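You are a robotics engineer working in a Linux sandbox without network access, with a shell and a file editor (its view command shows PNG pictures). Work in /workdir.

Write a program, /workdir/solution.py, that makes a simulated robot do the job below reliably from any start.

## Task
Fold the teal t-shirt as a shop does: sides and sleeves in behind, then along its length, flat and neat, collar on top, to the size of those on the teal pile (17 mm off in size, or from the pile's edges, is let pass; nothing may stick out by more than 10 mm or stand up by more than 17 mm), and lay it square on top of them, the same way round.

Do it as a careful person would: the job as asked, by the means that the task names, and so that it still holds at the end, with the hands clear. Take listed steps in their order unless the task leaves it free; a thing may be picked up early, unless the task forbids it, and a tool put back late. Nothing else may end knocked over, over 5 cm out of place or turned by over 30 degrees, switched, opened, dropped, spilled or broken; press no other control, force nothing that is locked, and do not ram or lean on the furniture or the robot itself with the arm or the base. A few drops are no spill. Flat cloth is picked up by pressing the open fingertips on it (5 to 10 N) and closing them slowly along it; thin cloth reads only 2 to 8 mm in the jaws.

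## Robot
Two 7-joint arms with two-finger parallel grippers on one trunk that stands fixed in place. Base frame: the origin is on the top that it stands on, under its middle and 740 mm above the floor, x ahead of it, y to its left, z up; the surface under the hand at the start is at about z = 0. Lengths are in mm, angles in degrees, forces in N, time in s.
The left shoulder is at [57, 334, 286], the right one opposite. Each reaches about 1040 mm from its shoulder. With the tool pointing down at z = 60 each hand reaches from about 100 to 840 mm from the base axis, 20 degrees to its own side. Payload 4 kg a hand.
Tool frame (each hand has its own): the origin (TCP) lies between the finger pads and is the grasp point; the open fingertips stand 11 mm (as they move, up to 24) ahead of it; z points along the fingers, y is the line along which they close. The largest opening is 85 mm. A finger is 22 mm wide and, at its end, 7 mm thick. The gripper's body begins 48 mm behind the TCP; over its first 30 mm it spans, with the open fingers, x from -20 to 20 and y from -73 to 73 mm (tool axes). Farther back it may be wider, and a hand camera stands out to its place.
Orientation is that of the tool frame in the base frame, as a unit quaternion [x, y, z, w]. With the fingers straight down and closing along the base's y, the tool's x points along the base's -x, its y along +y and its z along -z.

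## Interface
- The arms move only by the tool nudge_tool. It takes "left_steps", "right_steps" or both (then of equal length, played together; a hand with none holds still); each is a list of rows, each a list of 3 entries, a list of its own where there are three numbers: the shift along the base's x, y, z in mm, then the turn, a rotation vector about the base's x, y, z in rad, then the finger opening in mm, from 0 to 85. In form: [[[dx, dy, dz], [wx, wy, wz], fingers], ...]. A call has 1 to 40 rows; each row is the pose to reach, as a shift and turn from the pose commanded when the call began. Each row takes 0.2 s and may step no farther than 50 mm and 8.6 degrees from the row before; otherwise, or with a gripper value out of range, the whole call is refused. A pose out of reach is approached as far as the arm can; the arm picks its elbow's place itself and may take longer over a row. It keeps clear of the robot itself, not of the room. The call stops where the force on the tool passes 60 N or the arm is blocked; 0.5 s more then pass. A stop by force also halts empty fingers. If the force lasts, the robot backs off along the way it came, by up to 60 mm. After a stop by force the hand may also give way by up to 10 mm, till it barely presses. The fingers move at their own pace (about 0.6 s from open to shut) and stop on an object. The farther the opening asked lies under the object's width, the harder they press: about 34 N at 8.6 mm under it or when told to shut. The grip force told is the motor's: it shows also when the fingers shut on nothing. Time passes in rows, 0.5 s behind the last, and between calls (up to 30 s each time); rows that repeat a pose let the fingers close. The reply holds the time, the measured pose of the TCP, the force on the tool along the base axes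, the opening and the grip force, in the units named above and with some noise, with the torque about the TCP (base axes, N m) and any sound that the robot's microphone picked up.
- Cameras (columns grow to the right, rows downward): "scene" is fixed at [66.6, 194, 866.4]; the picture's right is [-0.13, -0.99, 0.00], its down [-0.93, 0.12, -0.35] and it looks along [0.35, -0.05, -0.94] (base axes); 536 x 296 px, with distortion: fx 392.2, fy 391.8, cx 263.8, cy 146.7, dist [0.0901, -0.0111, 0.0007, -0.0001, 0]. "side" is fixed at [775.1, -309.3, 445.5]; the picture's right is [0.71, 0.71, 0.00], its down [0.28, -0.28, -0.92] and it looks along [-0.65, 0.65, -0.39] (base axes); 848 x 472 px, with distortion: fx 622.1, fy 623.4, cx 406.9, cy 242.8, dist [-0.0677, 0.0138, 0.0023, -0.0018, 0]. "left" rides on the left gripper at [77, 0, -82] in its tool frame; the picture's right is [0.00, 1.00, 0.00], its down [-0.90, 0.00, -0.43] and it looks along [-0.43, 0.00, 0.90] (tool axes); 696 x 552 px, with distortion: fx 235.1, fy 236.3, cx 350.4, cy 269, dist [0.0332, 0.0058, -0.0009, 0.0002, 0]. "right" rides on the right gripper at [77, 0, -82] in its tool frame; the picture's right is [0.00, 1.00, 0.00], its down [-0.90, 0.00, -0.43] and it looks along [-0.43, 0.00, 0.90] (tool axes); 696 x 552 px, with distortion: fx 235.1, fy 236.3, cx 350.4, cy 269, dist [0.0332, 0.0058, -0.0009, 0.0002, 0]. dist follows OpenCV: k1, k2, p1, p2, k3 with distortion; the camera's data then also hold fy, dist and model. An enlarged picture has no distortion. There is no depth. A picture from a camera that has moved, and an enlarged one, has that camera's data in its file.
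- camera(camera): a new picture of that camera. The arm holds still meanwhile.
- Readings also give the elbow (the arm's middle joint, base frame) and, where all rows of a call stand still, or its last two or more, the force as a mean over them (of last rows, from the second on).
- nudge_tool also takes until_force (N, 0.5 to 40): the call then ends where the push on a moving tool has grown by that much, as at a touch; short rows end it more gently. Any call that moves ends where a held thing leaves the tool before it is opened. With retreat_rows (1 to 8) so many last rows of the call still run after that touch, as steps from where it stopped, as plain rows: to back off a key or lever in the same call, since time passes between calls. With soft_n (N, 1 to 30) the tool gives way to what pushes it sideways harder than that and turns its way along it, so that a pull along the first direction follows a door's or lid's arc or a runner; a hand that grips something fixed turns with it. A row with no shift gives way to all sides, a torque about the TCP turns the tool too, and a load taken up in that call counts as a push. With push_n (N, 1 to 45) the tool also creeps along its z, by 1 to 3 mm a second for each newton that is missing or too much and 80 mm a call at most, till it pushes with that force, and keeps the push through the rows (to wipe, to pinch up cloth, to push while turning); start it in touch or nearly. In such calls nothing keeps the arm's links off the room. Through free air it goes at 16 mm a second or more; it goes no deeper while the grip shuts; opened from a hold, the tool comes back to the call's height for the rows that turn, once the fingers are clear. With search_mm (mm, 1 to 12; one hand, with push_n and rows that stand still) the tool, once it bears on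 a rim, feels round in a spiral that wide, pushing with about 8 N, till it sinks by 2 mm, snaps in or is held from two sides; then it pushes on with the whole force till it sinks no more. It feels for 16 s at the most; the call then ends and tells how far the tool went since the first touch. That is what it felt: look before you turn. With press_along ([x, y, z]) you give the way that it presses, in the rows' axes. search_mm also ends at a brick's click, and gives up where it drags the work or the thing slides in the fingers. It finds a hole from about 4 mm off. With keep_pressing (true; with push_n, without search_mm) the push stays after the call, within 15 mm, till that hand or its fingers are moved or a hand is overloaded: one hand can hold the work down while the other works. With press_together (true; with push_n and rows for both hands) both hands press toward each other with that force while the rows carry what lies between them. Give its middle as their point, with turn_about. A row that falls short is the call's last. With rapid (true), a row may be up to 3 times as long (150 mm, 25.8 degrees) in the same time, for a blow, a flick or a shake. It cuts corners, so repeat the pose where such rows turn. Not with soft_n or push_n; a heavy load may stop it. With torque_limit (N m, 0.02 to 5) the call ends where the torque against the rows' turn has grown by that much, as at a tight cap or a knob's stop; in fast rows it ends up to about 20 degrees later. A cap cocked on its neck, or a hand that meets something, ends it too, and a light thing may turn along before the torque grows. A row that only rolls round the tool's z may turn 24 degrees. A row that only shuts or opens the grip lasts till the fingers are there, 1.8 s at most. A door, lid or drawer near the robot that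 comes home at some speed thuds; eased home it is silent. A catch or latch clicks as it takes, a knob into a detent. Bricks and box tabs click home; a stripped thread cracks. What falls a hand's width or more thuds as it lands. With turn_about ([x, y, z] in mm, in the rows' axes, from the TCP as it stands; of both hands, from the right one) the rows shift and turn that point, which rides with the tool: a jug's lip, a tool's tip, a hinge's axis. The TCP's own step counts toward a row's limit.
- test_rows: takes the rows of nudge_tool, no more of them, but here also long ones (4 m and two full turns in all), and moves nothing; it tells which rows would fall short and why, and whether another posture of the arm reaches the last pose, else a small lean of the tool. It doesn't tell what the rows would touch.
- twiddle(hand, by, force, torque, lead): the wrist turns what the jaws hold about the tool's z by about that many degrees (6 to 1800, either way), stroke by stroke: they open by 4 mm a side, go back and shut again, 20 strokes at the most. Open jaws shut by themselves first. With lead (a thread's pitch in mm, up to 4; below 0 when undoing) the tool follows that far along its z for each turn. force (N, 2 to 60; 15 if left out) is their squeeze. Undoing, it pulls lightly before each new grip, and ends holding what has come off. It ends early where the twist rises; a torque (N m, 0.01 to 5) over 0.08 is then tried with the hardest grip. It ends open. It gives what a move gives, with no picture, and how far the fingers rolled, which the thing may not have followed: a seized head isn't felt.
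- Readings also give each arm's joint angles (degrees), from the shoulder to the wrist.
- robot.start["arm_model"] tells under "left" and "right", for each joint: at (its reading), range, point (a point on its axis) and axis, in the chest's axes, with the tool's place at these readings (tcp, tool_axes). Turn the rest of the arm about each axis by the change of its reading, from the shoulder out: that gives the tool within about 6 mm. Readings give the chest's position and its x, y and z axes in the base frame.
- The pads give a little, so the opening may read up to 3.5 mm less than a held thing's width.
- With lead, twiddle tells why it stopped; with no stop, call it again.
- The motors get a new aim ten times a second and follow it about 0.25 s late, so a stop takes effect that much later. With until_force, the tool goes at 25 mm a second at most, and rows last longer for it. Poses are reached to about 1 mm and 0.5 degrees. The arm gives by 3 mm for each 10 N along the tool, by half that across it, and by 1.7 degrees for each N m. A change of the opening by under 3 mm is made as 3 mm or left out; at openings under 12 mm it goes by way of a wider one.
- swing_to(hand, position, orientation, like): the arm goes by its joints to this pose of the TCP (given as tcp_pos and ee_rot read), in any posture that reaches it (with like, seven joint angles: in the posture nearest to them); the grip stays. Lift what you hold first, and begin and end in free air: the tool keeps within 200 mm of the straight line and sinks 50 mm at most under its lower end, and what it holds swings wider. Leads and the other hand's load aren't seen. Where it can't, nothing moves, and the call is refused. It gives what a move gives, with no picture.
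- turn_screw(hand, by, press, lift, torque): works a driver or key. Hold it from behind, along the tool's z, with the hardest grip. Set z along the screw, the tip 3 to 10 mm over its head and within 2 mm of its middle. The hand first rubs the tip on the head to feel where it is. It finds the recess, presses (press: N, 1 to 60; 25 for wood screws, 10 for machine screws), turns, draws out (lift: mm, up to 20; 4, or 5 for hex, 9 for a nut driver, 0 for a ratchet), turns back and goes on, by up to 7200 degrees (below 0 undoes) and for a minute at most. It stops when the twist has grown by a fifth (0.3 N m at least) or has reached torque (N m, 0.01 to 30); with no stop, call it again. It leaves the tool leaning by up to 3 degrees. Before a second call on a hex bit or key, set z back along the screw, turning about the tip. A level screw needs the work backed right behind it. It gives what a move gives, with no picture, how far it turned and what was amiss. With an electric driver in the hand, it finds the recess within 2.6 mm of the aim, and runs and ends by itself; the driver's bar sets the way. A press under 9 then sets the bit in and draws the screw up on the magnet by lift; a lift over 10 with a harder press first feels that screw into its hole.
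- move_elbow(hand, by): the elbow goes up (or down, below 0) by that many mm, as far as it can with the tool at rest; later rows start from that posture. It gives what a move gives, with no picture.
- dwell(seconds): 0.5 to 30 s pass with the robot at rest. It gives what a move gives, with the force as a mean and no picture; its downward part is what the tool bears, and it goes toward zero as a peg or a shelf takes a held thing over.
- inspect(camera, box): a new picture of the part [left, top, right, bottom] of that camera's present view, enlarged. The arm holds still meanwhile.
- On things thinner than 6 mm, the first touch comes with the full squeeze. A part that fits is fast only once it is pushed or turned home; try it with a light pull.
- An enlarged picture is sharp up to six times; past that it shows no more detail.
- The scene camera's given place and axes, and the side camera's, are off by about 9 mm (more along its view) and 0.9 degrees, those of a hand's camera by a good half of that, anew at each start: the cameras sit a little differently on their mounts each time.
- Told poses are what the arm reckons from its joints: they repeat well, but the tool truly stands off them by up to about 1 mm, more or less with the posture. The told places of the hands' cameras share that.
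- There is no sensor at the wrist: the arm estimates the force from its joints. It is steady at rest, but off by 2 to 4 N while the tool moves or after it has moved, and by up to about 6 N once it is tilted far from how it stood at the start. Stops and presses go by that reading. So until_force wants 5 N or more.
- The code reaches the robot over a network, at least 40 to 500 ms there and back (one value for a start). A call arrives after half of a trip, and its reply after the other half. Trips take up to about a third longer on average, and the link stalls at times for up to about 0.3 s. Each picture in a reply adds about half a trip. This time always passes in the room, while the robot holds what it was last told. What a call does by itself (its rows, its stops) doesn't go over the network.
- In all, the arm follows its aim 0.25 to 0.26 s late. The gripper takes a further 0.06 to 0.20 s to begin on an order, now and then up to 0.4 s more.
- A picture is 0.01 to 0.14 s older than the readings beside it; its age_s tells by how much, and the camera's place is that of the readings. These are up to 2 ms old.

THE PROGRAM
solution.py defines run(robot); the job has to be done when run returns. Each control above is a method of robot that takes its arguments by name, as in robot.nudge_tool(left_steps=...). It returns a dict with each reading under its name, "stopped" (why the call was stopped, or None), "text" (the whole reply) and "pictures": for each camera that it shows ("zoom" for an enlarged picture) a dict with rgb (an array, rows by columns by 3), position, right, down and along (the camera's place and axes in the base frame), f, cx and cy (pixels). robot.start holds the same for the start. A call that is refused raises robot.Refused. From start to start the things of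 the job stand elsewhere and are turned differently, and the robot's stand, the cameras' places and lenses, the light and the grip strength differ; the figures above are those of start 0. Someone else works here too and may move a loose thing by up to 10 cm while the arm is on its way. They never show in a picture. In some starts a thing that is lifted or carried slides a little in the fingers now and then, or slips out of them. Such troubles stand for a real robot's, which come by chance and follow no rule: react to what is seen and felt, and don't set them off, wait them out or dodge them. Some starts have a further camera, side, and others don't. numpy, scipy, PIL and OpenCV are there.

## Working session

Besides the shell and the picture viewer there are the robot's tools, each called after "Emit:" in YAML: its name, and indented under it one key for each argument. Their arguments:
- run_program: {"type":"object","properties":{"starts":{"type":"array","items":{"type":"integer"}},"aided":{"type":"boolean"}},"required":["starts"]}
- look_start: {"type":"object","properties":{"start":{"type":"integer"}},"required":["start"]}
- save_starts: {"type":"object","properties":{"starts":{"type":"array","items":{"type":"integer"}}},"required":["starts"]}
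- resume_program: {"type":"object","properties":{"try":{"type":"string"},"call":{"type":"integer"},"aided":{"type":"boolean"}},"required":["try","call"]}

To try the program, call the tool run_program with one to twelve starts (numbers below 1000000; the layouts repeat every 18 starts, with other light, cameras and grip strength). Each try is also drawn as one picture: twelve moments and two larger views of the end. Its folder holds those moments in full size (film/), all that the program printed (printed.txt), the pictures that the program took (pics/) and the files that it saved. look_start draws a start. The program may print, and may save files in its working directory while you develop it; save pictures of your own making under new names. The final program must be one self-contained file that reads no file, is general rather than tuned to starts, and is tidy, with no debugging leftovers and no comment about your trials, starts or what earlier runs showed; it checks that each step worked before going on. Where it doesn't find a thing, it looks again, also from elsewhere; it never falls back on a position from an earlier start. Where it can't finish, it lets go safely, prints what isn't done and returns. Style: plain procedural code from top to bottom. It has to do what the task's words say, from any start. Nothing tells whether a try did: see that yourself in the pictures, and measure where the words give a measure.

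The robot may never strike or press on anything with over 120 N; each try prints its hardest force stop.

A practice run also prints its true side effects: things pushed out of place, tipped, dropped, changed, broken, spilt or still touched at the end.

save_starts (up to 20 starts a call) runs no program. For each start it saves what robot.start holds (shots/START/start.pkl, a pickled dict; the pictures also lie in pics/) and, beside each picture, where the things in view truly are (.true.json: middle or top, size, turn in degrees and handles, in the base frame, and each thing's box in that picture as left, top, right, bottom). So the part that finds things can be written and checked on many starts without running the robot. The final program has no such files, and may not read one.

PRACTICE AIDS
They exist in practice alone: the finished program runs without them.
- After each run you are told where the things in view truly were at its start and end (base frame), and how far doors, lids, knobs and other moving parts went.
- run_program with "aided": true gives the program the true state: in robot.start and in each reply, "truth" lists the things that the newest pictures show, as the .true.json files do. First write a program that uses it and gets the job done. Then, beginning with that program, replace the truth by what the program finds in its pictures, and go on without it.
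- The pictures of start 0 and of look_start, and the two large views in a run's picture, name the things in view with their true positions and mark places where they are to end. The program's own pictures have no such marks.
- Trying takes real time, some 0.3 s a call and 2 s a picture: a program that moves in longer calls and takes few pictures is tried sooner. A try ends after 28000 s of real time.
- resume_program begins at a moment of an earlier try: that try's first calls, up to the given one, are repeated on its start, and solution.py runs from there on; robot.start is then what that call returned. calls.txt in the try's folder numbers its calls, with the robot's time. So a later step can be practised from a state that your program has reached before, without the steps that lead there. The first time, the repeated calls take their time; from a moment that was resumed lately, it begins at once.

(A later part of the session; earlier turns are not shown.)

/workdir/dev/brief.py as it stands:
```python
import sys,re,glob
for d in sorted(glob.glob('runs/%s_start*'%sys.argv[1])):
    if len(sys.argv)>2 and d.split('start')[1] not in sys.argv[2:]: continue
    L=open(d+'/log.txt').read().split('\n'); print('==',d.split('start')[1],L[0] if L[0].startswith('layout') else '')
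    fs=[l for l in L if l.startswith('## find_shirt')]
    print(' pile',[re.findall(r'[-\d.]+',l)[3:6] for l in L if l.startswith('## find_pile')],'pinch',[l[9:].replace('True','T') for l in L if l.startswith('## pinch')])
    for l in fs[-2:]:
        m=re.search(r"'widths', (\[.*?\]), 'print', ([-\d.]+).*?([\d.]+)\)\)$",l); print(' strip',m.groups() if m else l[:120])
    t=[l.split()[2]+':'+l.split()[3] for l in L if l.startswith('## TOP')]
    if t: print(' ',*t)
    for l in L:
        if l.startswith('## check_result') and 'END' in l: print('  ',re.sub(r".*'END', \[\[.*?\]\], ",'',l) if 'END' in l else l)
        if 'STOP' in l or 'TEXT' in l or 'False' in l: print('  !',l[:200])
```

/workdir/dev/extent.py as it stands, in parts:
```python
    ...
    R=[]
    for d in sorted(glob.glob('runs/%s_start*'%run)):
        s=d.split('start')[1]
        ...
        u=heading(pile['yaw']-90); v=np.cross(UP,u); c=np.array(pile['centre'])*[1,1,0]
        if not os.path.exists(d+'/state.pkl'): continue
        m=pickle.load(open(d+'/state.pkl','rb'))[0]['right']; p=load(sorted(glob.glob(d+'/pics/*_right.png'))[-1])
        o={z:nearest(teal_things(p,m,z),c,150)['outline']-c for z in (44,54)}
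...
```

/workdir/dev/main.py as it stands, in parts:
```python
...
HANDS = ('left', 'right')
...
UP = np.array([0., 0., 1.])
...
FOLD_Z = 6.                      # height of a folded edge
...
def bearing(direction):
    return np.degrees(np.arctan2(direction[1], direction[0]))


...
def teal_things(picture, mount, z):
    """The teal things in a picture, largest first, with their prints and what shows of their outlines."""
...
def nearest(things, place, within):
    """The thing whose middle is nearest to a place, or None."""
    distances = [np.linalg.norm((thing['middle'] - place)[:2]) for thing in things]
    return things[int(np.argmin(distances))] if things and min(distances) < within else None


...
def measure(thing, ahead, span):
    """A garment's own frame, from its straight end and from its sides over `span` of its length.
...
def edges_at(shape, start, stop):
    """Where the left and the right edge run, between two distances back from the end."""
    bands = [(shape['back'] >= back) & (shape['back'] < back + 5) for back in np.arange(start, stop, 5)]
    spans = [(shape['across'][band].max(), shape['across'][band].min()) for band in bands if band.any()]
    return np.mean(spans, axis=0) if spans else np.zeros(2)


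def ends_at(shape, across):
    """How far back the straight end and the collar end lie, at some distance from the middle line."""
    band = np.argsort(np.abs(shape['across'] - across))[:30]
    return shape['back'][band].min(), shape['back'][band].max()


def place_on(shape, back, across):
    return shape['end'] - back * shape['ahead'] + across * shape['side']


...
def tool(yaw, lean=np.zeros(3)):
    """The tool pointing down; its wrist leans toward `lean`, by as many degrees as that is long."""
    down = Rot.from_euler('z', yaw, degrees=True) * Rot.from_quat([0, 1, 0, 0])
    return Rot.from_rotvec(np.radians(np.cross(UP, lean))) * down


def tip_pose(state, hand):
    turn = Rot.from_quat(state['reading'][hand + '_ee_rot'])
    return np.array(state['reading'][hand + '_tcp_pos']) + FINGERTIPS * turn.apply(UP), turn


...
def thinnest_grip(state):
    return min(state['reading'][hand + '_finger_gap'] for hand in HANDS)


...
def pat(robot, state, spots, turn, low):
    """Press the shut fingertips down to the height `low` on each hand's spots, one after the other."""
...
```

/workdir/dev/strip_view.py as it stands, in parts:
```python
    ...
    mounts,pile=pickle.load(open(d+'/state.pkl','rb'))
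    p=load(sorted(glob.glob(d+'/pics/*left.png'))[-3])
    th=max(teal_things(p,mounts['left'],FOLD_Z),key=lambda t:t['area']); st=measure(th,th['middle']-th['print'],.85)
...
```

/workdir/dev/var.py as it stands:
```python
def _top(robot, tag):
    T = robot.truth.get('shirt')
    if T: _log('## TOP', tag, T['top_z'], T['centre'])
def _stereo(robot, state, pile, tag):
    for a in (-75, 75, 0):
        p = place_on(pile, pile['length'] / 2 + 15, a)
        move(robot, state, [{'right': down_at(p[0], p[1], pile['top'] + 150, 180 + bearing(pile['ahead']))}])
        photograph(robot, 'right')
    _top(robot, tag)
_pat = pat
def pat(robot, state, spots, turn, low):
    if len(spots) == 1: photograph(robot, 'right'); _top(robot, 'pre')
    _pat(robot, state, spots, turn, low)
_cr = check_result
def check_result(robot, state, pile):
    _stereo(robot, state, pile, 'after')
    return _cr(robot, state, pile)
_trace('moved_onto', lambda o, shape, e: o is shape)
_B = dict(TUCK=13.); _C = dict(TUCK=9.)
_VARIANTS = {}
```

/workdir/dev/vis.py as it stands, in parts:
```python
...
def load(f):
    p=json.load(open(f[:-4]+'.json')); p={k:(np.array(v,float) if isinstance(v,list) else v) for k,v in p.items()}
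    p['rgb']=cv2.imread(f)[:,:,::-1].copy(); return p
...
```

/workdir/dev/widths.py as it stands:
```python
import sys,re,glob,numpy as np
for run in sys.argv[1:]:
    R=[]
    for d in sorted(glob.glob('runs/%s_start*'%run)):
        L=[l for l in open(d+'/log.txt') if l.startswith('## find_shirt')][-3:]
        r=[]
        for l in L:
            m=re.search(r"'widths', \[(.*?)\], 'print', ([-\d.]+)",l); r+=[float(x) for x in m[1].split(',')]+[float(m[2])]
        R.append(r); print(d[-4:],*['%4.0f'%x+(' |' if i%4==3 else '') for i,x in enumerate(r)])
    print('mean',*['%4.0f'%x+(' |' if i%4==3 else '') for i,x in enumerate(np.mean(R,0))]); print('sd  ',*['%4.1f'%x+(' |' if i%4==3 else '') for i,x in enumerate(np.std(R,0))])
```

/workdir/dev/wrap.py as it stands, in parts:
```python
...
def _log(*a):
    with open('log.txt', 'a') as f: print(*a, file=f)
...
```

```bash
cd /workdir; python dev/final_view.py /tmp/b.png 019; python dev/extent.py 019; python dev/widths.py 019 | tail -2; python dev/brief.py 019 | grep '!'
```

```text
  1802   122  -115   -96    91   -99   238   189   178   185   188    -1    -5
  1803   122  -119  -103    88  -111   241   199   179   193   195    -4   -11
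  1804   120  -118  -101   108  -102   238   210   183   198   209    -5     3
  1805   114  -123  -108    89  -101   237   190   178   183   189    -2    -6
  1806   121  -115   -98    95   -99   236   193   175   184   192     2    -2
  1809   119  -118  -101    94  -101   238   196   173   182   195    -3    -3
  1811   117  -118  -106   106   -91   235   197   175   186   195    -1     7
  1812   121  -118  -101    90   -96   238   187   174   182   185    -2    -3
  1813   118  -118  -103   100   -96   236   196   177   186   193    -3     2
  1814   121  -114   -99    99   -93   235   191   172   183   190    -2     3
  1815   123  -114   -99    91   -97   237   188   180   184   184     1    -5
  1816   123  -114   -99    93  -103   236   196   187   192   194    -4    -5
        fold  tips  neck  left right     L     W    wF    wM    wS    cF    cS
   019   120  -117  -101    95   -99   237   194   178   186   193    -2    -2
    sd   2.5   2.6   3.2   6.2   5.0   1.6   5.9   4.2   4.9   6.2   1.9   4.8
mean  243  250  277  -38 |  173  174  175    1 |  181  176  180    0 |
sd    6.6  3.7  4.1  1.8 |  3.3  2.7  2.5  3.7 |  3.1  3.0  2.2  4.4 |
```

View /tmp/b.png

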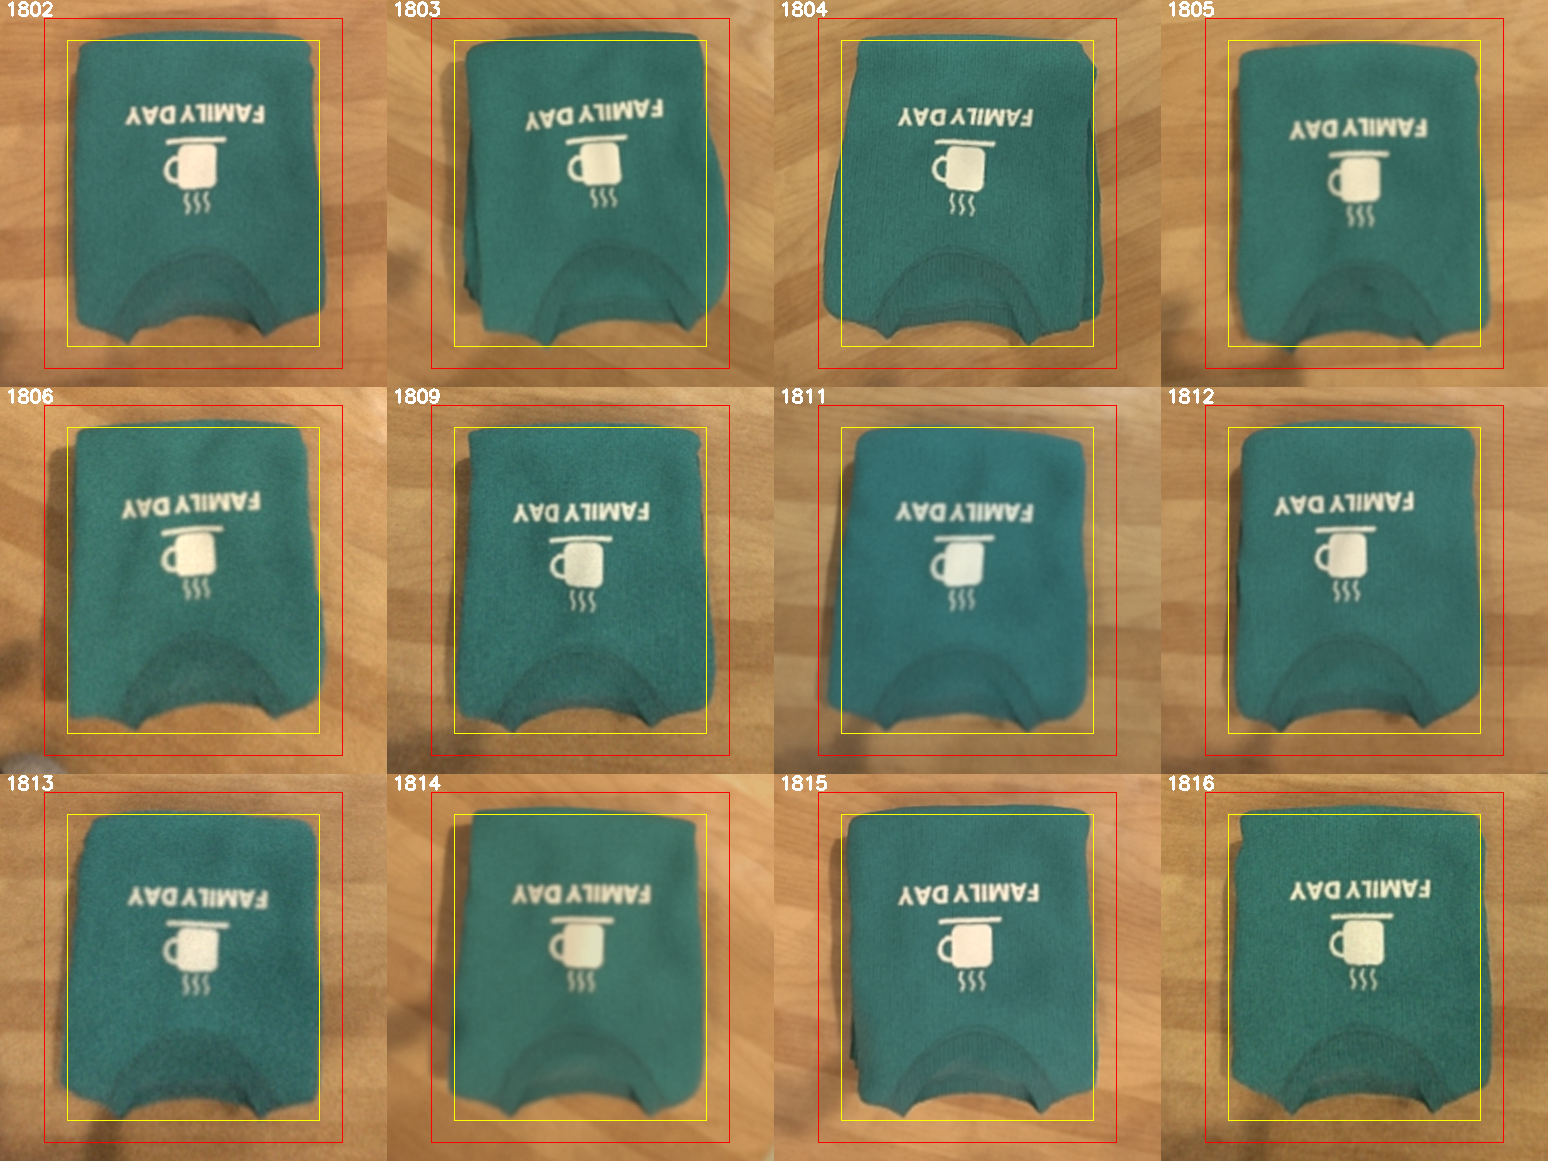

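```bash
cd /workdir && cat > dev/skew.py <<'E'
import os,re,sys,glob,json,pickle; sys.path.insert(0,'dev')
from vis import load
from main import *
def tips(back,across,mid):
    out=[]
    for sg in (1,-1):
        k=(sg*(across-mid)>25)&(sg*(across-mid)<80); i=np.argmax(np.where(k,back,-1e9)); out.append((back[i],across[i]))
    return np.array(out)
R=[]
for run in sys.argv[1:]:
    for d in sorted(glob.glob('runs/%s_start*'%run)):
        s=d.split('start')[1]
        mounts,pile=pickle.load(open(d+'/state.pkl','rb'))
        p=load(sorted(glob.glob(d+'/pics/*left.png'))[-3])
        th=max(teal_things(p,mounts['left'],FOLD_Z),key=lambda t:t['area']); st=measure(th,th['middle']-th['print'],.85)
        cen=lambda b:edges_at(st,b-15,b+15).mean()
        h,m,sh=cen(25),cen(208),cen(385)
        t0=tips(st['back'],st['across'],sh); hs=ends_at(st,65)[0]-ends_at(st,-65)[0]
        fs=sorted(glob.glob(d+'/pics/*_right.png')); row=[]
        for f in (fs[-5],fs[-1]):
            o=nearest(teal_things(load(f),mounts['right'],46),pile['middle'],150)
            back,ac=(pile['end']-o['outline'])@pile['ahead'],(o['outline']-pile['end'])@pile['side']
            k=abs(back-25)<4; cF=(ac[k].max()+ac[k].min())/2
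            t1=tips(back,ac,0); fl=lambda a:back[abs(ac-a)<5].min()
            row+=[(t1[:,1].mean()-cF)-(t0[:,1].mean()-m),(t1[0,0]-t1[1,0])-(t0[0,0]-t0[1,0]),fl(60)-fl(-60)]
        L=open(d+'/log.txt').read().split('\n'); i=max(j for j,l in enumerate(L) if l.startswith('## pinch'))
        P=[np.array(re.findall(r'[lr] ([-\d]+),([-\d]+),',L[j]),float) for j in (i-2,i-1,i+1)]
        dx=lambda q:(q[0]-q[1])@st['ahead'][:2]
        g=[float(x) for x in re.findall(r'[\d.]+',L[i][9:])]
        r=[sh-m,h-m,t0[:,1].mean()-m,t0[0,0]-t0[1,0],hs,dx(P[0]),dx(P[1]),g[0]-g[1],bearing(st['ahead']),bearing(pile['ahead'])]+row
        R.append(r); print('%5s'%s,*['%5.1f'%x for x in r])
print(' '*5,*['%5s'%x for x in 'shC hemC tipC tipS hemS dx0 dx1 dgap sYaw pYaw skew tipS foldS skew2 tipS2 fold2'.split()])
R=np.array(R); np.save('/tmp/skew.npy',R)
print('mean ',*['%5.1f'%x for x in R.mean(0)]); print('sd   ',*['%5.1f'%x for x in R.std(0)]); print('corr ',*['%5.2f'%x for x in np.corrcoef(R.T)[10]])
E
python dev/skew.py 013 014 019
```

```text
 1080   2.7   1.0   4.7   2.6   1.9   1.9  -0.1   0.9  -0.9  20.4  -4.6   2.6   4.4  -7.2   1.7   3.1
 1082   1.7   1.0   4.4   5.1   0.5  -0.3  -3.1   0.4  -9.0  -3.6  13.7  -7.6  -5.0  20.3 -10.6  -6.1
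 1083   0.2  -0.2   5.2   4.3   1.2   0.6  -0.4   0.6  -2.3  28.0   0.7  -6.0   0.7   0.7  -2.9  -2.0
 1084   3.5  -2.0   2.7   5.8   3.0  -1.1   0.1   0.8  -4.8 -25.4  -2.5  -1.3   1.2  -2.0  -0.0  -1.9
 1085   0.4  -1.0  -2.0   4.2   2.3   0.7  -2.3   0.0  -0.1  -5.1  -2.1  -0.4   0.2  -1.8   0.6  -0.9
 1086   2.0  -0.2  -0.4   0.8   1.7   0.7  -1.3   0.0   5.5  27.7   8.9   0.1  -1.8   7.9   0.6  -2.3
 1089   3.2   2.3   4.6   3.3   1.2  -0.3   1.6   0.0   3.6   6.2  -5.7   1.0   0.8  -4.8   1.0  -2.0
 1091   2.1   1.4   4.7   3.2   0.6   0.3  -1.7   0.0   4.8   4.5   4.4  -2.6   0.3   3.4  -1.6  -0.0
 1092   4.8   2.2   8.6   1.0   1.2   0.7  -2.4  -0.3   7.2   2.6  -2.0  -1.9  -2.1  -1.9  -1.8  -3.3
 1094  -0.8  -1.2   0.4   7.3   1.3  -1.1   1.8   0.0   2.1  32.5  11.0  -9.0   4.5  10.6  -9.8   0.4
 1095  -2.0   0.1  -2.1   1.3  -1.4  -0.1  -1.1  -1.2   2.0  14.9  -1.5   2.4   0.4   1.9   2.1  -3.6
 1096  -1.2  -1.0   3.1   4.9   1.2   0.0   1.0   1.2   1.7   6.0  13.8  -8.5   0.1  16.5  -8.1  -2.8
 1440   2.4  -2.3  -3.5   5.1   3.8  -1.1  -1.1   0.6  -2.3  20.4   2.1  -0.6  -3.2   1.6   1.7  -1.9
 1441  -2.3  -3.7  -3.4   5.7   3.3  -0.1   1.0  -1.1   3.0  -9.4  -3.1  -0.0   3.3  -4.4   2.1   2.2
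 1443   2.9  -4.3   4.2   5.0   7.7  -0.3  -1.2  -1.0  -3.2  27.8 -12.1   3.7   1.9 -14.0   3.2   1.6
 1446   1.9  -0.8  -0.4   2.4   3.7   0.3  -1.8   0.3   5.3  27.8   1.9  -4.6   2.5   0.0  -2.4   0.2
 1447   0.0  -2.8  -3.6   7.6   4.1   0.9  -0.1   0.4   0.8 -28.7  -4.0   1.9  -2.0  -4.1   3.3  -1.1
 1448   2.7  -1.9   1.1   6.3   4.0   0.5   1.4  -0.4   1.4 -13.3 -12.8   7.3   3.1 -12.2   7.6   2.7
 1450   3.5  -1.1  -0.3   3.8   3.4  -0.8   0.4   0.0  -5.5  12.4  -8.6   2.2  -0.6 -10.5   2.2  -1.1
 1454   5.7  -0.7   5.9   3.6   5.3   0.3   0.3   2.0   1.8  32.3  -2.1  -3.5   1.7  -0.9  -3.2  -2.4
 1457   2.2  -2.0   3.4   3.6   4.0   0.4   1.1   0.0 -13.5 -24.5  -3.5   2.4  -1.3  -3.6   3.3  -1.8
 1461   7.3  -0.1   4.1   1.9   5.7   0.3  -0.7   0.0  -1.6  27.9   7.7  -5.7  -4.8   7.4  -5.7  -8.3
 1464   0.7  -1.6  -0.1   4.1   2.4  -0.2   0.5  -1.2   4.4  27.9  -8.8   5.1   1.4  -8.5   6.0   1.9
 1472   0.3  -2.5  -1.6   5.3   2.8  -0.4   0.5  -0.7   2.1  32.2   4.1  -2.0  -2.1   3.9  -1.1  -4.6
 1802  -3.0  -0.4  -2.2   2.8  -0.9   1.0   0.2  -0.9  -8.1  -3.2   1.4   8.1   4.3   4.6   1.1   1.5
 1803  -4.3  -1.7  -4.6   2.8   0.2  -0.8  -2.8  -0.7  -2.1  28.1 -15.2   7.9   2.9 -15.6   8.8   4.2
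 1804   1.7  -2.7  -1.3   6.1   5.1   0.4   0.6   0.5  -6.1 -25.3  10.7 -11.6  -3.4  12.7 -10.7  -1.6
 1805   1.1   1.3   4.3   1.4   1.1   0.0   1.0   0.4   0.9  -4.8  -2.0  -1.5   0.5  -4.2   2.4   0.4
 1806   2.4  -2.9  -1.6   3.2   5.4  -1.2  -1.2  -0.3   3.9  27.9  -6.3   2.4   0.6  -7.2   3.7   0.6
 1809   0.6  -1.9  -1.7   6.2   3.2  -1.2   0.7   0.4   2.1   5.7   5.4  -5.0  -0.1   6.3  -3.0  -0.4
 1811  -0.8  -0.8  -5.0   5.6   2.9  -0.6   0.2   0.0   3.6   4.3  13.7  -6.5  -2.3  14.7  -7.5  -5.3
 1812   3.3   1.0   8.6   5.2   1.8  -0.1  -4.2  -0.7   6.0   2.6  -1.1  -2.2   1.9  -3.1  -4.1  -1.0
 1813  -1.4   0.4  -5.6   3.4  -1.1   0.0  -2.0  -1.2   4.3   2.1  12.0  -6.3  -0.1  14.5  -4.3  -4.1
 1814   2.0  -3.6  -1.7   4.4   4.6  -0.0   0.9  -0.5   3.1  32.2   1.7  -4.6  -5.9   2.9  -4.6  -4.8
 1815   1.6   0.5  -1.2   1.8   0.5  -0.1  -2.1  -0.5   1.2  14.7   0.7  -2.0   2.1   1.4  -0.9   2.3
 1816  -1.1   1.4   2.5   0.7   0.1   1.1   0.1  -1.2   1.3   5.7  -1.8  -0.4  -3.1  -2.9  -0.7  -1.2
        shC  hemC  tipC  tipS  hemS   dx0   dx1  dgap  sYaw  pYaw  skew  tipS foldS skew2 tipS2 fold2
mean    1.3  -0.8   0.8   3.9   2.4   0.0  -0.4  -0.1   0.3   9.2   0.4  -1.3   0.0   0.6  -0.9  -1.2
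sd      2.4   1.7   3.7   1.8   2.0   0.7   1.4   0.7   4.5  18.3   7.5   4.7   2.6   8.5   4.7   2.7
corr  -0.08  0.19 -0.10  0.12 -0.22 -0.04 -0.01  0.25  0.05 -0.03  1.00 -0.83 -0.41  0.98 -0.87 -0.62
```

```bash
cd /workdir && cat > dev/hang.py <<'E'
_mv = move
def move(robot, state, poses, *a, **k):
    ok = _mv(robot, state, poses, *a, **k)
    l, r = (tip_pose(state, h)[0] for h in HANDS)
    if robot.truth and 3 < thinnest_grip(state) < 12 and np.linalg.norm(l - r) < 170:
        robot.camera(camera='scene'); T = robot.truth['shirt']; v = (l - r) * [1, 1, 0]; v /= np.linalg.norm(v); u = np.cross(v, UP); o = (l + r) / 2
        q = np.array(T['own_corners'] + [T['neck']]) - o
        _log('## HANG z%.0f dz%.1f d%.1f' % (o[2], l[2] - r[2], np.linalg.norm(l - r)), np.round(np.c_[q @ u, q @ v, q[:, 2]]).astype(int).tolist())
    return ok
E
cat > dev/x3.py <<'E'
def crease_sides(robot, state, strip):
    """Pat both side folds flat, so that they stay shut while the strip hangs."""
    for first, inset in ((14, 13), (8, 4)):
        backs = np.linspace(first, strip['length'] - 34, 18)
        for edge, inward in ((1, inset), (0, -inset)):
            spots = [place_on(strip, back, edges_at(strip, back - 15, back + 15)[edge] + inward) for back in backs]
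            pat(robot, state, {'left': spots[:9], 'right': spots[9:]}, tool(180 + bearing(strip['ahead'])), 1.)
E
cat dev/main.py dev/wrap.py dev/var.py dev/hang.py dev/x3.py > solution.py; python -c "import solution"
```

```text
(no output)
```

Emit:
run_program:
  starts: [2163,2164,2166,2167,2174,2177,2181,2182,2184,2185,2192,2168]
  aided: true

```text
start 2163: the program ran to its end; ended at 251 s after 100 calls; force stops 1, the hardest at 60 N; side effects: none; picture: runs/020_start2163/film.png
truly, at the start (base frame, mm): teal t-shirt middle [387.0, 34.0, 2.0], its own corners (two of the hem, then the upper outer ends) [[614.0, -139.0, 2.0], [623.0, 194.0, 2.0], [279.0, 289.0, 3.0], [266.0, -215.0, 3.0]], the middle of its top edge [184.0, 39.0, 2.0], 100% lying open; folded teal t-shirt middle [342.0, -345.0, 31.0], turned 117.0 degrees; folded teal t-shirt middle [330.0, -340.0, 10.0], turned 115.0 degrees
truly, at the end (base frame, mm): teal t-shirt middle [353.0, -342.0, 52.0], its own corners (two of the hem, then the upper outer ends) [[271.0, -411.0, 51.0], [258.0, -362.0, 51.0], [337.0, -417.0, 57.0], [307.0, -367.0, 46.0]], the middle of its top edge [256.0, -399.0, 47.0], 28% lying open; folded teal t-shirt middle [342.0, -345.0, 31.0], turned 117.0 degrees; folded teal t-shirt middle [330.0, -340.0, 10.0], turned 115.0 degrees
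The shirt is folded and lies square on the pile.

start 2164: the program ran to its end; ended at 293 s after 106 calls; force stops 0; side effects: none; picture: runs/020_start2164/film.png
truly, at the start (base frame, mm): teal t-shirt middle [322.0, 59.0, 2.0], its own corners (two of the hem, then the upper outer ends) [[537.0, -128.0, 2.0], [568.0, 203.0, 2.0], [232.0, 321.0, 3.0], [184.0, -181.0, 3.0]], the middle of its top edge [120.0, 79.0, 2.0], 100% lying open; folded teal t-shirt middle [312.0, -357.0, 31.0], turned 65.0 degrees; folded teal t-shirt middle [308.0, -351.0, 10.0], turned 62.0 degrees
truly, at the end (base frame, mm): teal t-shirt middle [322.0, -361.0, 53.0], its own corners (two of the hem, then the upper outer ends) [[214.0, -347.0, 46.0], [245.0, -303.0, 50.0], [249.0, -369.0, 58.0], [275.0, -338.0, 51.0]], the middle of its top edge [226.0, -308.0, 43.0], 28% lying open; folded teal t-shirt middle [312.0, -357.0, 31.0], turned 65.0 degrees; folded teal t-shirt middle [308.0, -351.0, 10.0], turned 62.0 degrees
The shirt is folded and lies square on the pile.

start 2166: the program ran to its end; ended at 238 s after 109 calls; force stops 2, the hardest at 60 N; side effects: none; picture: runs/020_start2166/film.png
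truly, at the start (base frame, mm): teal t-shirt middle [320.0, 54.0, 2.0], its own corners (two of the hem, then the upper outer ends) [[568.0, -87.0, 2.0], [533.0, 244.0, 2.0], [179.0, 293.0, 3.0], [235.0, -208.0, 2.0]], the middle of its top edge [118.0, 33.0, 2.0], 100% lying open; folded teal t-shirt middle [312.0, -365.0, 31.0], turned 117.0 degrees; folded teal t-shirt middle [300.0, -360.0, 10.0], turned 114.0 degrees
truly, at the end (base frame, mm): teal t-shirt middle [318.0, -362.0, 53.0], its own corners (two of the hem, then the upper outer ends) [[247.0, -440.0, 47.0], [229.0, -382.0, 52.0], [289.0, -431.0, 55.0], [272.0, -396.0, 47.0]], the middle of its top edge [218.0, -414.0, 43.0], 28% lying open; folded teal t-shirt middle [312.0, -365.0, 31.0], turned 117.0 degrees; folded teal t-shirt middle [300.0, -360.0, 10.0], turned 114.0 degrees
The shirt is folded and lies square on the pile.

start 2167: the program ran to its end; ended at 264 s after 100 calls; force stops 1, the hardest at 60 N; side effects: none; picture: runs/020_start2167/film.png
truly, at the start (base frame, mm): teal t-shirt middle [352.0, 103.0, 2.0], its own corners (two of the hem, then the upper outer ends) [[584.0, -63.0, 2.0], [583.0, 270.0, 2.0], [236.0, 354.0, 3.0], [238.0, -150.0, 3.0]], the middle of its top edge [149.0, 102.0, 2.0], 100% lying open; folded teal t-shirt middle [321.0, -362.0, 31.0], turned 61.0 degrees; folded teal t-shirt middle [318.0, -355.0, 10.0], turned 58.0 degrees
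truly, at the end (base frame, mm): teal t-shirt middle [330.0, -368.0, 53.0], its own corners (two of the hem, then the upper outer ends) [[237.0, -343.0, 50.0], [257.0, -295.0, 49.0], [268.0, -388.0, 56.0], [281.0, -346.0, 47.0]], the middle of its top edge [232.0, -309.0, 43.0], 29% lying open; folded teal t-shirt middle [321.0, -362.0, 31.0], turned 61.0 degrees; folded teal t-shirt middle [318.0, -355.0, 10.0], turned 58.0 degrees
The shirt is folded and lies square on the pile.

start 2174: the program ran to its end; ended at 244 s after 106 calls; force stops 2, the hardest at 60 N; side effects: none; picture: runs/020_start2174/film.png
truly, at the start (base frame, mm): teal t-shirt middle [344.0, 73.0, 2.0], its own corners (two of the hem, then the upper outer ends) [[584.0, -81.0, 2.0], [566.0, 251.0, 2.0], [216.0, 318.0, 3.0], [243.0, -185.0, 3.0]], the middle of its top edge [141.0, 62.0, 2.0], 100% lying open; folded teal t-shirt middle [378.0, -401.0, 31.0], turned 122.0 degrees; folded teal t-shirt middle [366.0, -397.0, 10.0], turned 119.0 degrees
truly, at the end (base frame, mm): teal t-shirt middle [388.0, -398.0, 52.0], its own corners (two of the hem, then the upper outer ends) [[323.0, -468.0, 52.0], [284.0, -414.0, 49.0], [384.0, -466.0, 55.0], [326.0, -395.0, 53.0]], the middle of its top edge [292.0, -460.0, 43.0], 29% lying open; folded teal t-shirt middle [378.0, -401.0, 31.0], turned 122.0 degrees; folded teal t-shirt middle [366.0, -397.0, 10.0], turned 119.0 degrees
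The shirt is folded and lies square on the pile.

start 2177: the program ran to its end; ended at 240 s after 106 calls; force stops 1, the hardest at 60 N; side effects: none; picture: runs/020_start2177/film.png
truly, at the start (base frame, mm): teal t-shirt middle [322.0, 71.0, 2.0], its own corners (two of the hem, then the upper outer ends) [[509.0, -144.0, 2.0], [586.0, 180.0, 2.0], [269.0, 343.0, 3.0], [152.0, -147.0, 3.0]], the middle of its top edge [125.0, 118.0, 2.0], 100% lying open; folded teal t-shirt middle [326.0, -382.0, 31.0], turned 65.0 degrees; folded teal t-shirt middle [322.0, -376.0, 10.0], turned 63.0 degrees
truly, at the end (base frame, mm): teal t-shirt middle [332.0, -387.0, 54.0], its own corners (two of the hem, then the upper outer ends) [[227.0, -368.0, 48.0], [261.0, -329.0, 49.0], [263.0, -406.0, 59.0], [290.0, -369.0, 53.0]], the middle of its top edge [229.0, -340.0, 43.0], 28% lying open; folded teal t-shirt middle [326.0, -382.0, 31.0], turned 65.0 degrees; folded teal t-shirt middle [322.0, -376.0, 10.0], turned 63.0 degrees
The shirt is folded and lies square on the pile.

start 2181: the program ran to its end; ended at 227 s after 100 calls; force stops 0; side effects: none; picture: runs/020_start2181/film.png
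truly, at the start (base frame, mm): teal t-shirt middle [387.0, 34.0, 2.0], its own corners (two of the hem, then the upper outer ends) [[614.0, -138.0, 2.0], [623.0, 194.0, 2.0], [279.0, 289.0, 3.0], [266.0, -215.0, 3.0]], the middle of its top edge [184.0, 39.0, 2.0], 100% lying open; folded teal t-shirt middle [343.0, -345.0, 31.0], turned 117.0 degrees; folded teal t-shirt middle [330.0, -340.0, 10.0], turned 115.0 degrees
truly, at the end (base frame, mm): teal t-shirt middle [355.0, -344.0, 53.0], its own corners (two of the hem, then the upper outer ends) [[282.0, -399.0, 49.0], [242.0, -347.0, 43.0], [348.0, -416.0, 58.0], [305.0, -372.0, 46.0]], the middle of its top edge [256.0, -401.0, 43.0], 28% lying open; folded teal t-shirt middle [343.0, -345.0, 31.0], turned 117.0 degrees; folded teal t-shirt middle [330.0, -340.0, 10.0], turned 115.0 degrees
The shirt is folded and lies square on the pile.

start 2182: the program ran to its end; ended at 279 s after 106 calls; force stops 1, the hardest at 60 N; side effects: none; picture: runs/020_start2182/film.png
truly, at the start (base frame, mm): teal t-shirt middle [322.0, 59.0, 2.0], its own corners (two of the hem, then the upper outer ends) [[537.0, -128.0, 2.0], [568.0, 203.0, 2.0], [232.0, 321.0, 3.0], [184.0, -181.0, 3.0]], the middle of its top edge [120.0, 79.0, 2.0], 100% lying open; folded teal t-shirt middle [312.0, -357.0, 31.0], turned 65.0 degrees; folded teal t-shirt middle [308.0, -351.0, 10.0], turned 62.0 degrees
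truly, at the end (base frame, mm): teal t-shirt middle [321.0, -368.0, 53.0], its own corners (two of the hem, then the upper outer ends) [[227.0, -345.0, 46.0], [241.0, -294.0, 45.0], [264.0, -407.0, 59.0], [279.0, -342.0, 47.0]], the middle of its top edge [217.0, -322.0, 44.0], 28% lying open; folded teal t-shirt middle [312.0, -357.0, 31.0], turned 65.0 degrees; folded teal t-shirt middle [308.0, -351.0, 10.0], turned 62.0 degrees
The shirt is folded and lies square on the pile.

start 2184: the program ran to its end; ended at 247 s after 109 calls; force stops 0; side effects: none; picture: runs/020_start2184/film.png
truly, at the start (base frame, mm): teal t-shirt middle [320.0, 54.0, 2.0], its own corners (two of the hem, then the upper outer ends) [[568.0, -87.0, 2.0], [533.0, 244.0, 2.0], [179.0, 293.0, 3.0], [235.0, -208.0, 2.0]], the middle of its top edge [118.0, 33.0, 2.0], 100% lying open; folded teal t-shirt middle [312.0, -365.0, 31.0], turned 117.0 degrees; folded teal t-shirt middle [300.0, -360.0, 10.0], turned 114.0 degrees
truly, at the end (base frame, mm): teal t-shirt middle [323.0, -361.0, 53.0], its own corners (two of the hem, then the upper outer ends) [[250.0, -446.0, 44.0], [235.0, -386.0, 51.0], [299.0, -425.0, 56.0], [273.0, -375.0, 48.0]], the middle of its top edge [225.0, -413.0, 44.0], 29% lying open; folded teal t-shirt middle [312.0, -365.0, 31.0], turned 117.0 degrees; folded teal t-shirt middle [300.0, -360.0, 10.0], turned 114.0 degrees
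The shirt is folded and lies square on the pile.

start 2185: the program ran to its end; ended at 265 s after 100 calls; force stops 0; side effects: none; picture: runs/020_start2185/film.png
truly, at the start (base frame, mm): teal t-shirt middle [352.0, 103.0, 2.0], its own corners (two of the hem, then the upper outer ends) [[584.0, -63.0, 2.0], [583.0, 270.0, 2.0], [236.0, 354.0, 3.0], [238.0, -150.0, 3.0]], the middle of its top edge [149.0, 102.0, 2.0], 100% lying open; folded teal t-shirt middle [321.0, -362.0, 31.0], turned 61.0 degrees; folded teal t-shirt middle [318.0, -355.0, 10.0], turned 58.0 degrees
truly, at the end (base frame, mm): teal t-shirt middle [332.0, -370.0, 52.0], its own corners (two of the hem, then the upper outer ends) [[221.0, -355.0, 46.0], [262.0, -318.0, 56.0], [257.0, -378.0, 57.0], [297.0, -349.0, 59.0]], the middle of its top edge [236.0, -313.0, 43.0], 29% lying open; folded teal t-shirt middle [321.0, -362.0, 31.0], turned 61.0 degrees; folded teal t-shirt middle [318.0, -355.0, 10.0], turned 58.0 degrees
The shirt is folded and lies square on the pile.

start 2192: the program ran to its end; ended at 234 s after 106 calls; force stops 1, the hardest at 60 N; side effects: none; picture: runs/020_start2192/film.png
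truly, at the start (base frame, mm): teal t-shirt middle [344.0, 73.0, 2.0], its own corners (two of the hem, then the upper outer ends) [[584.0, -81.0, 2.0], [566.0, 251.0, 2.0], [216.0, 318.0, 3.0], [243.0, -186.0, 3.0]], the middle of its top edge [141.0, 62.0, 2.0], 100% lying open; folded teal t-shirt middle [378.0, -401.0, 31.0], turned 122.0 degrees; folded teal t-shirt middle [366.0, -397.0, 10.0], turned 119.0 degrees
truly, at the end (base frame, mm): teal t-shirt middle [387.0, -393.0, 53.0], its own corners (two of the hem, then the upper outer ends) [[320.0, -485.0, 49.0], [298.0, -423.0, 54.0], [350.0, -459.0, 56.0], [338.0, -409.0, 49.0]], the middle of its top edge [291.0, -450.0, 45.0], 29% lying open; folded teal t-shirt middle [378.0, -401.0, 31.0], turned 122.0 degrees; folded teal t-shirt middle [366.0, -397.0, 10.0], turned 119.0 degrees
Not done as asked: the shirt lies on the pile, but its width is +19 mm off the pile's

start 2168: the program ran to its end; ended at 266 s after 106 calls; force stops 1, the hardest at 60 N; side effects: none; picture: runs/020_start2168/film.png
truly, at the start (base frame, mm): teal t-shirt middle [342.0, 27.0, 2.0], its own corners (two of the hem, then the upper outer ends) [[579.0, -131.0, 2.0], [567.0, 201.0, 2.0], [218.0, 275.0, 3.0], [234.0, -226.0, 4.0]], the middle of its top edge [139.0, 19.0, 2.0], 100% lying open; folded teal t-shirt middle [312.0, -354.0, 31.0], turned 76.0 degrees; folded teal t-shirt middle [304.0, -342.0, 10.0], turned 74.0 degrees
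truly, at the end (base frame, mm): teal t-shirt middle [323.0, -358.0, 52.0], its own corners (two of the hem, then the upper outer ends) [[219.0, -353.0, 47.0], [232.0, -319.0, 49.0], [253.0, -396.0, 56.0], [273.0, -340.0, 51.0]], the middle of its top edge [218.0, -320.0, 47.0], 27% lying open; folded teal t-shirt middle [312.0, -354.0, 31.0], turned 76.0 degrees; folded teal t-shirt middle [304.0, -342.0, 10.0], turned 74.0 degrees
The shirt is folded and lies square on the pile.
```

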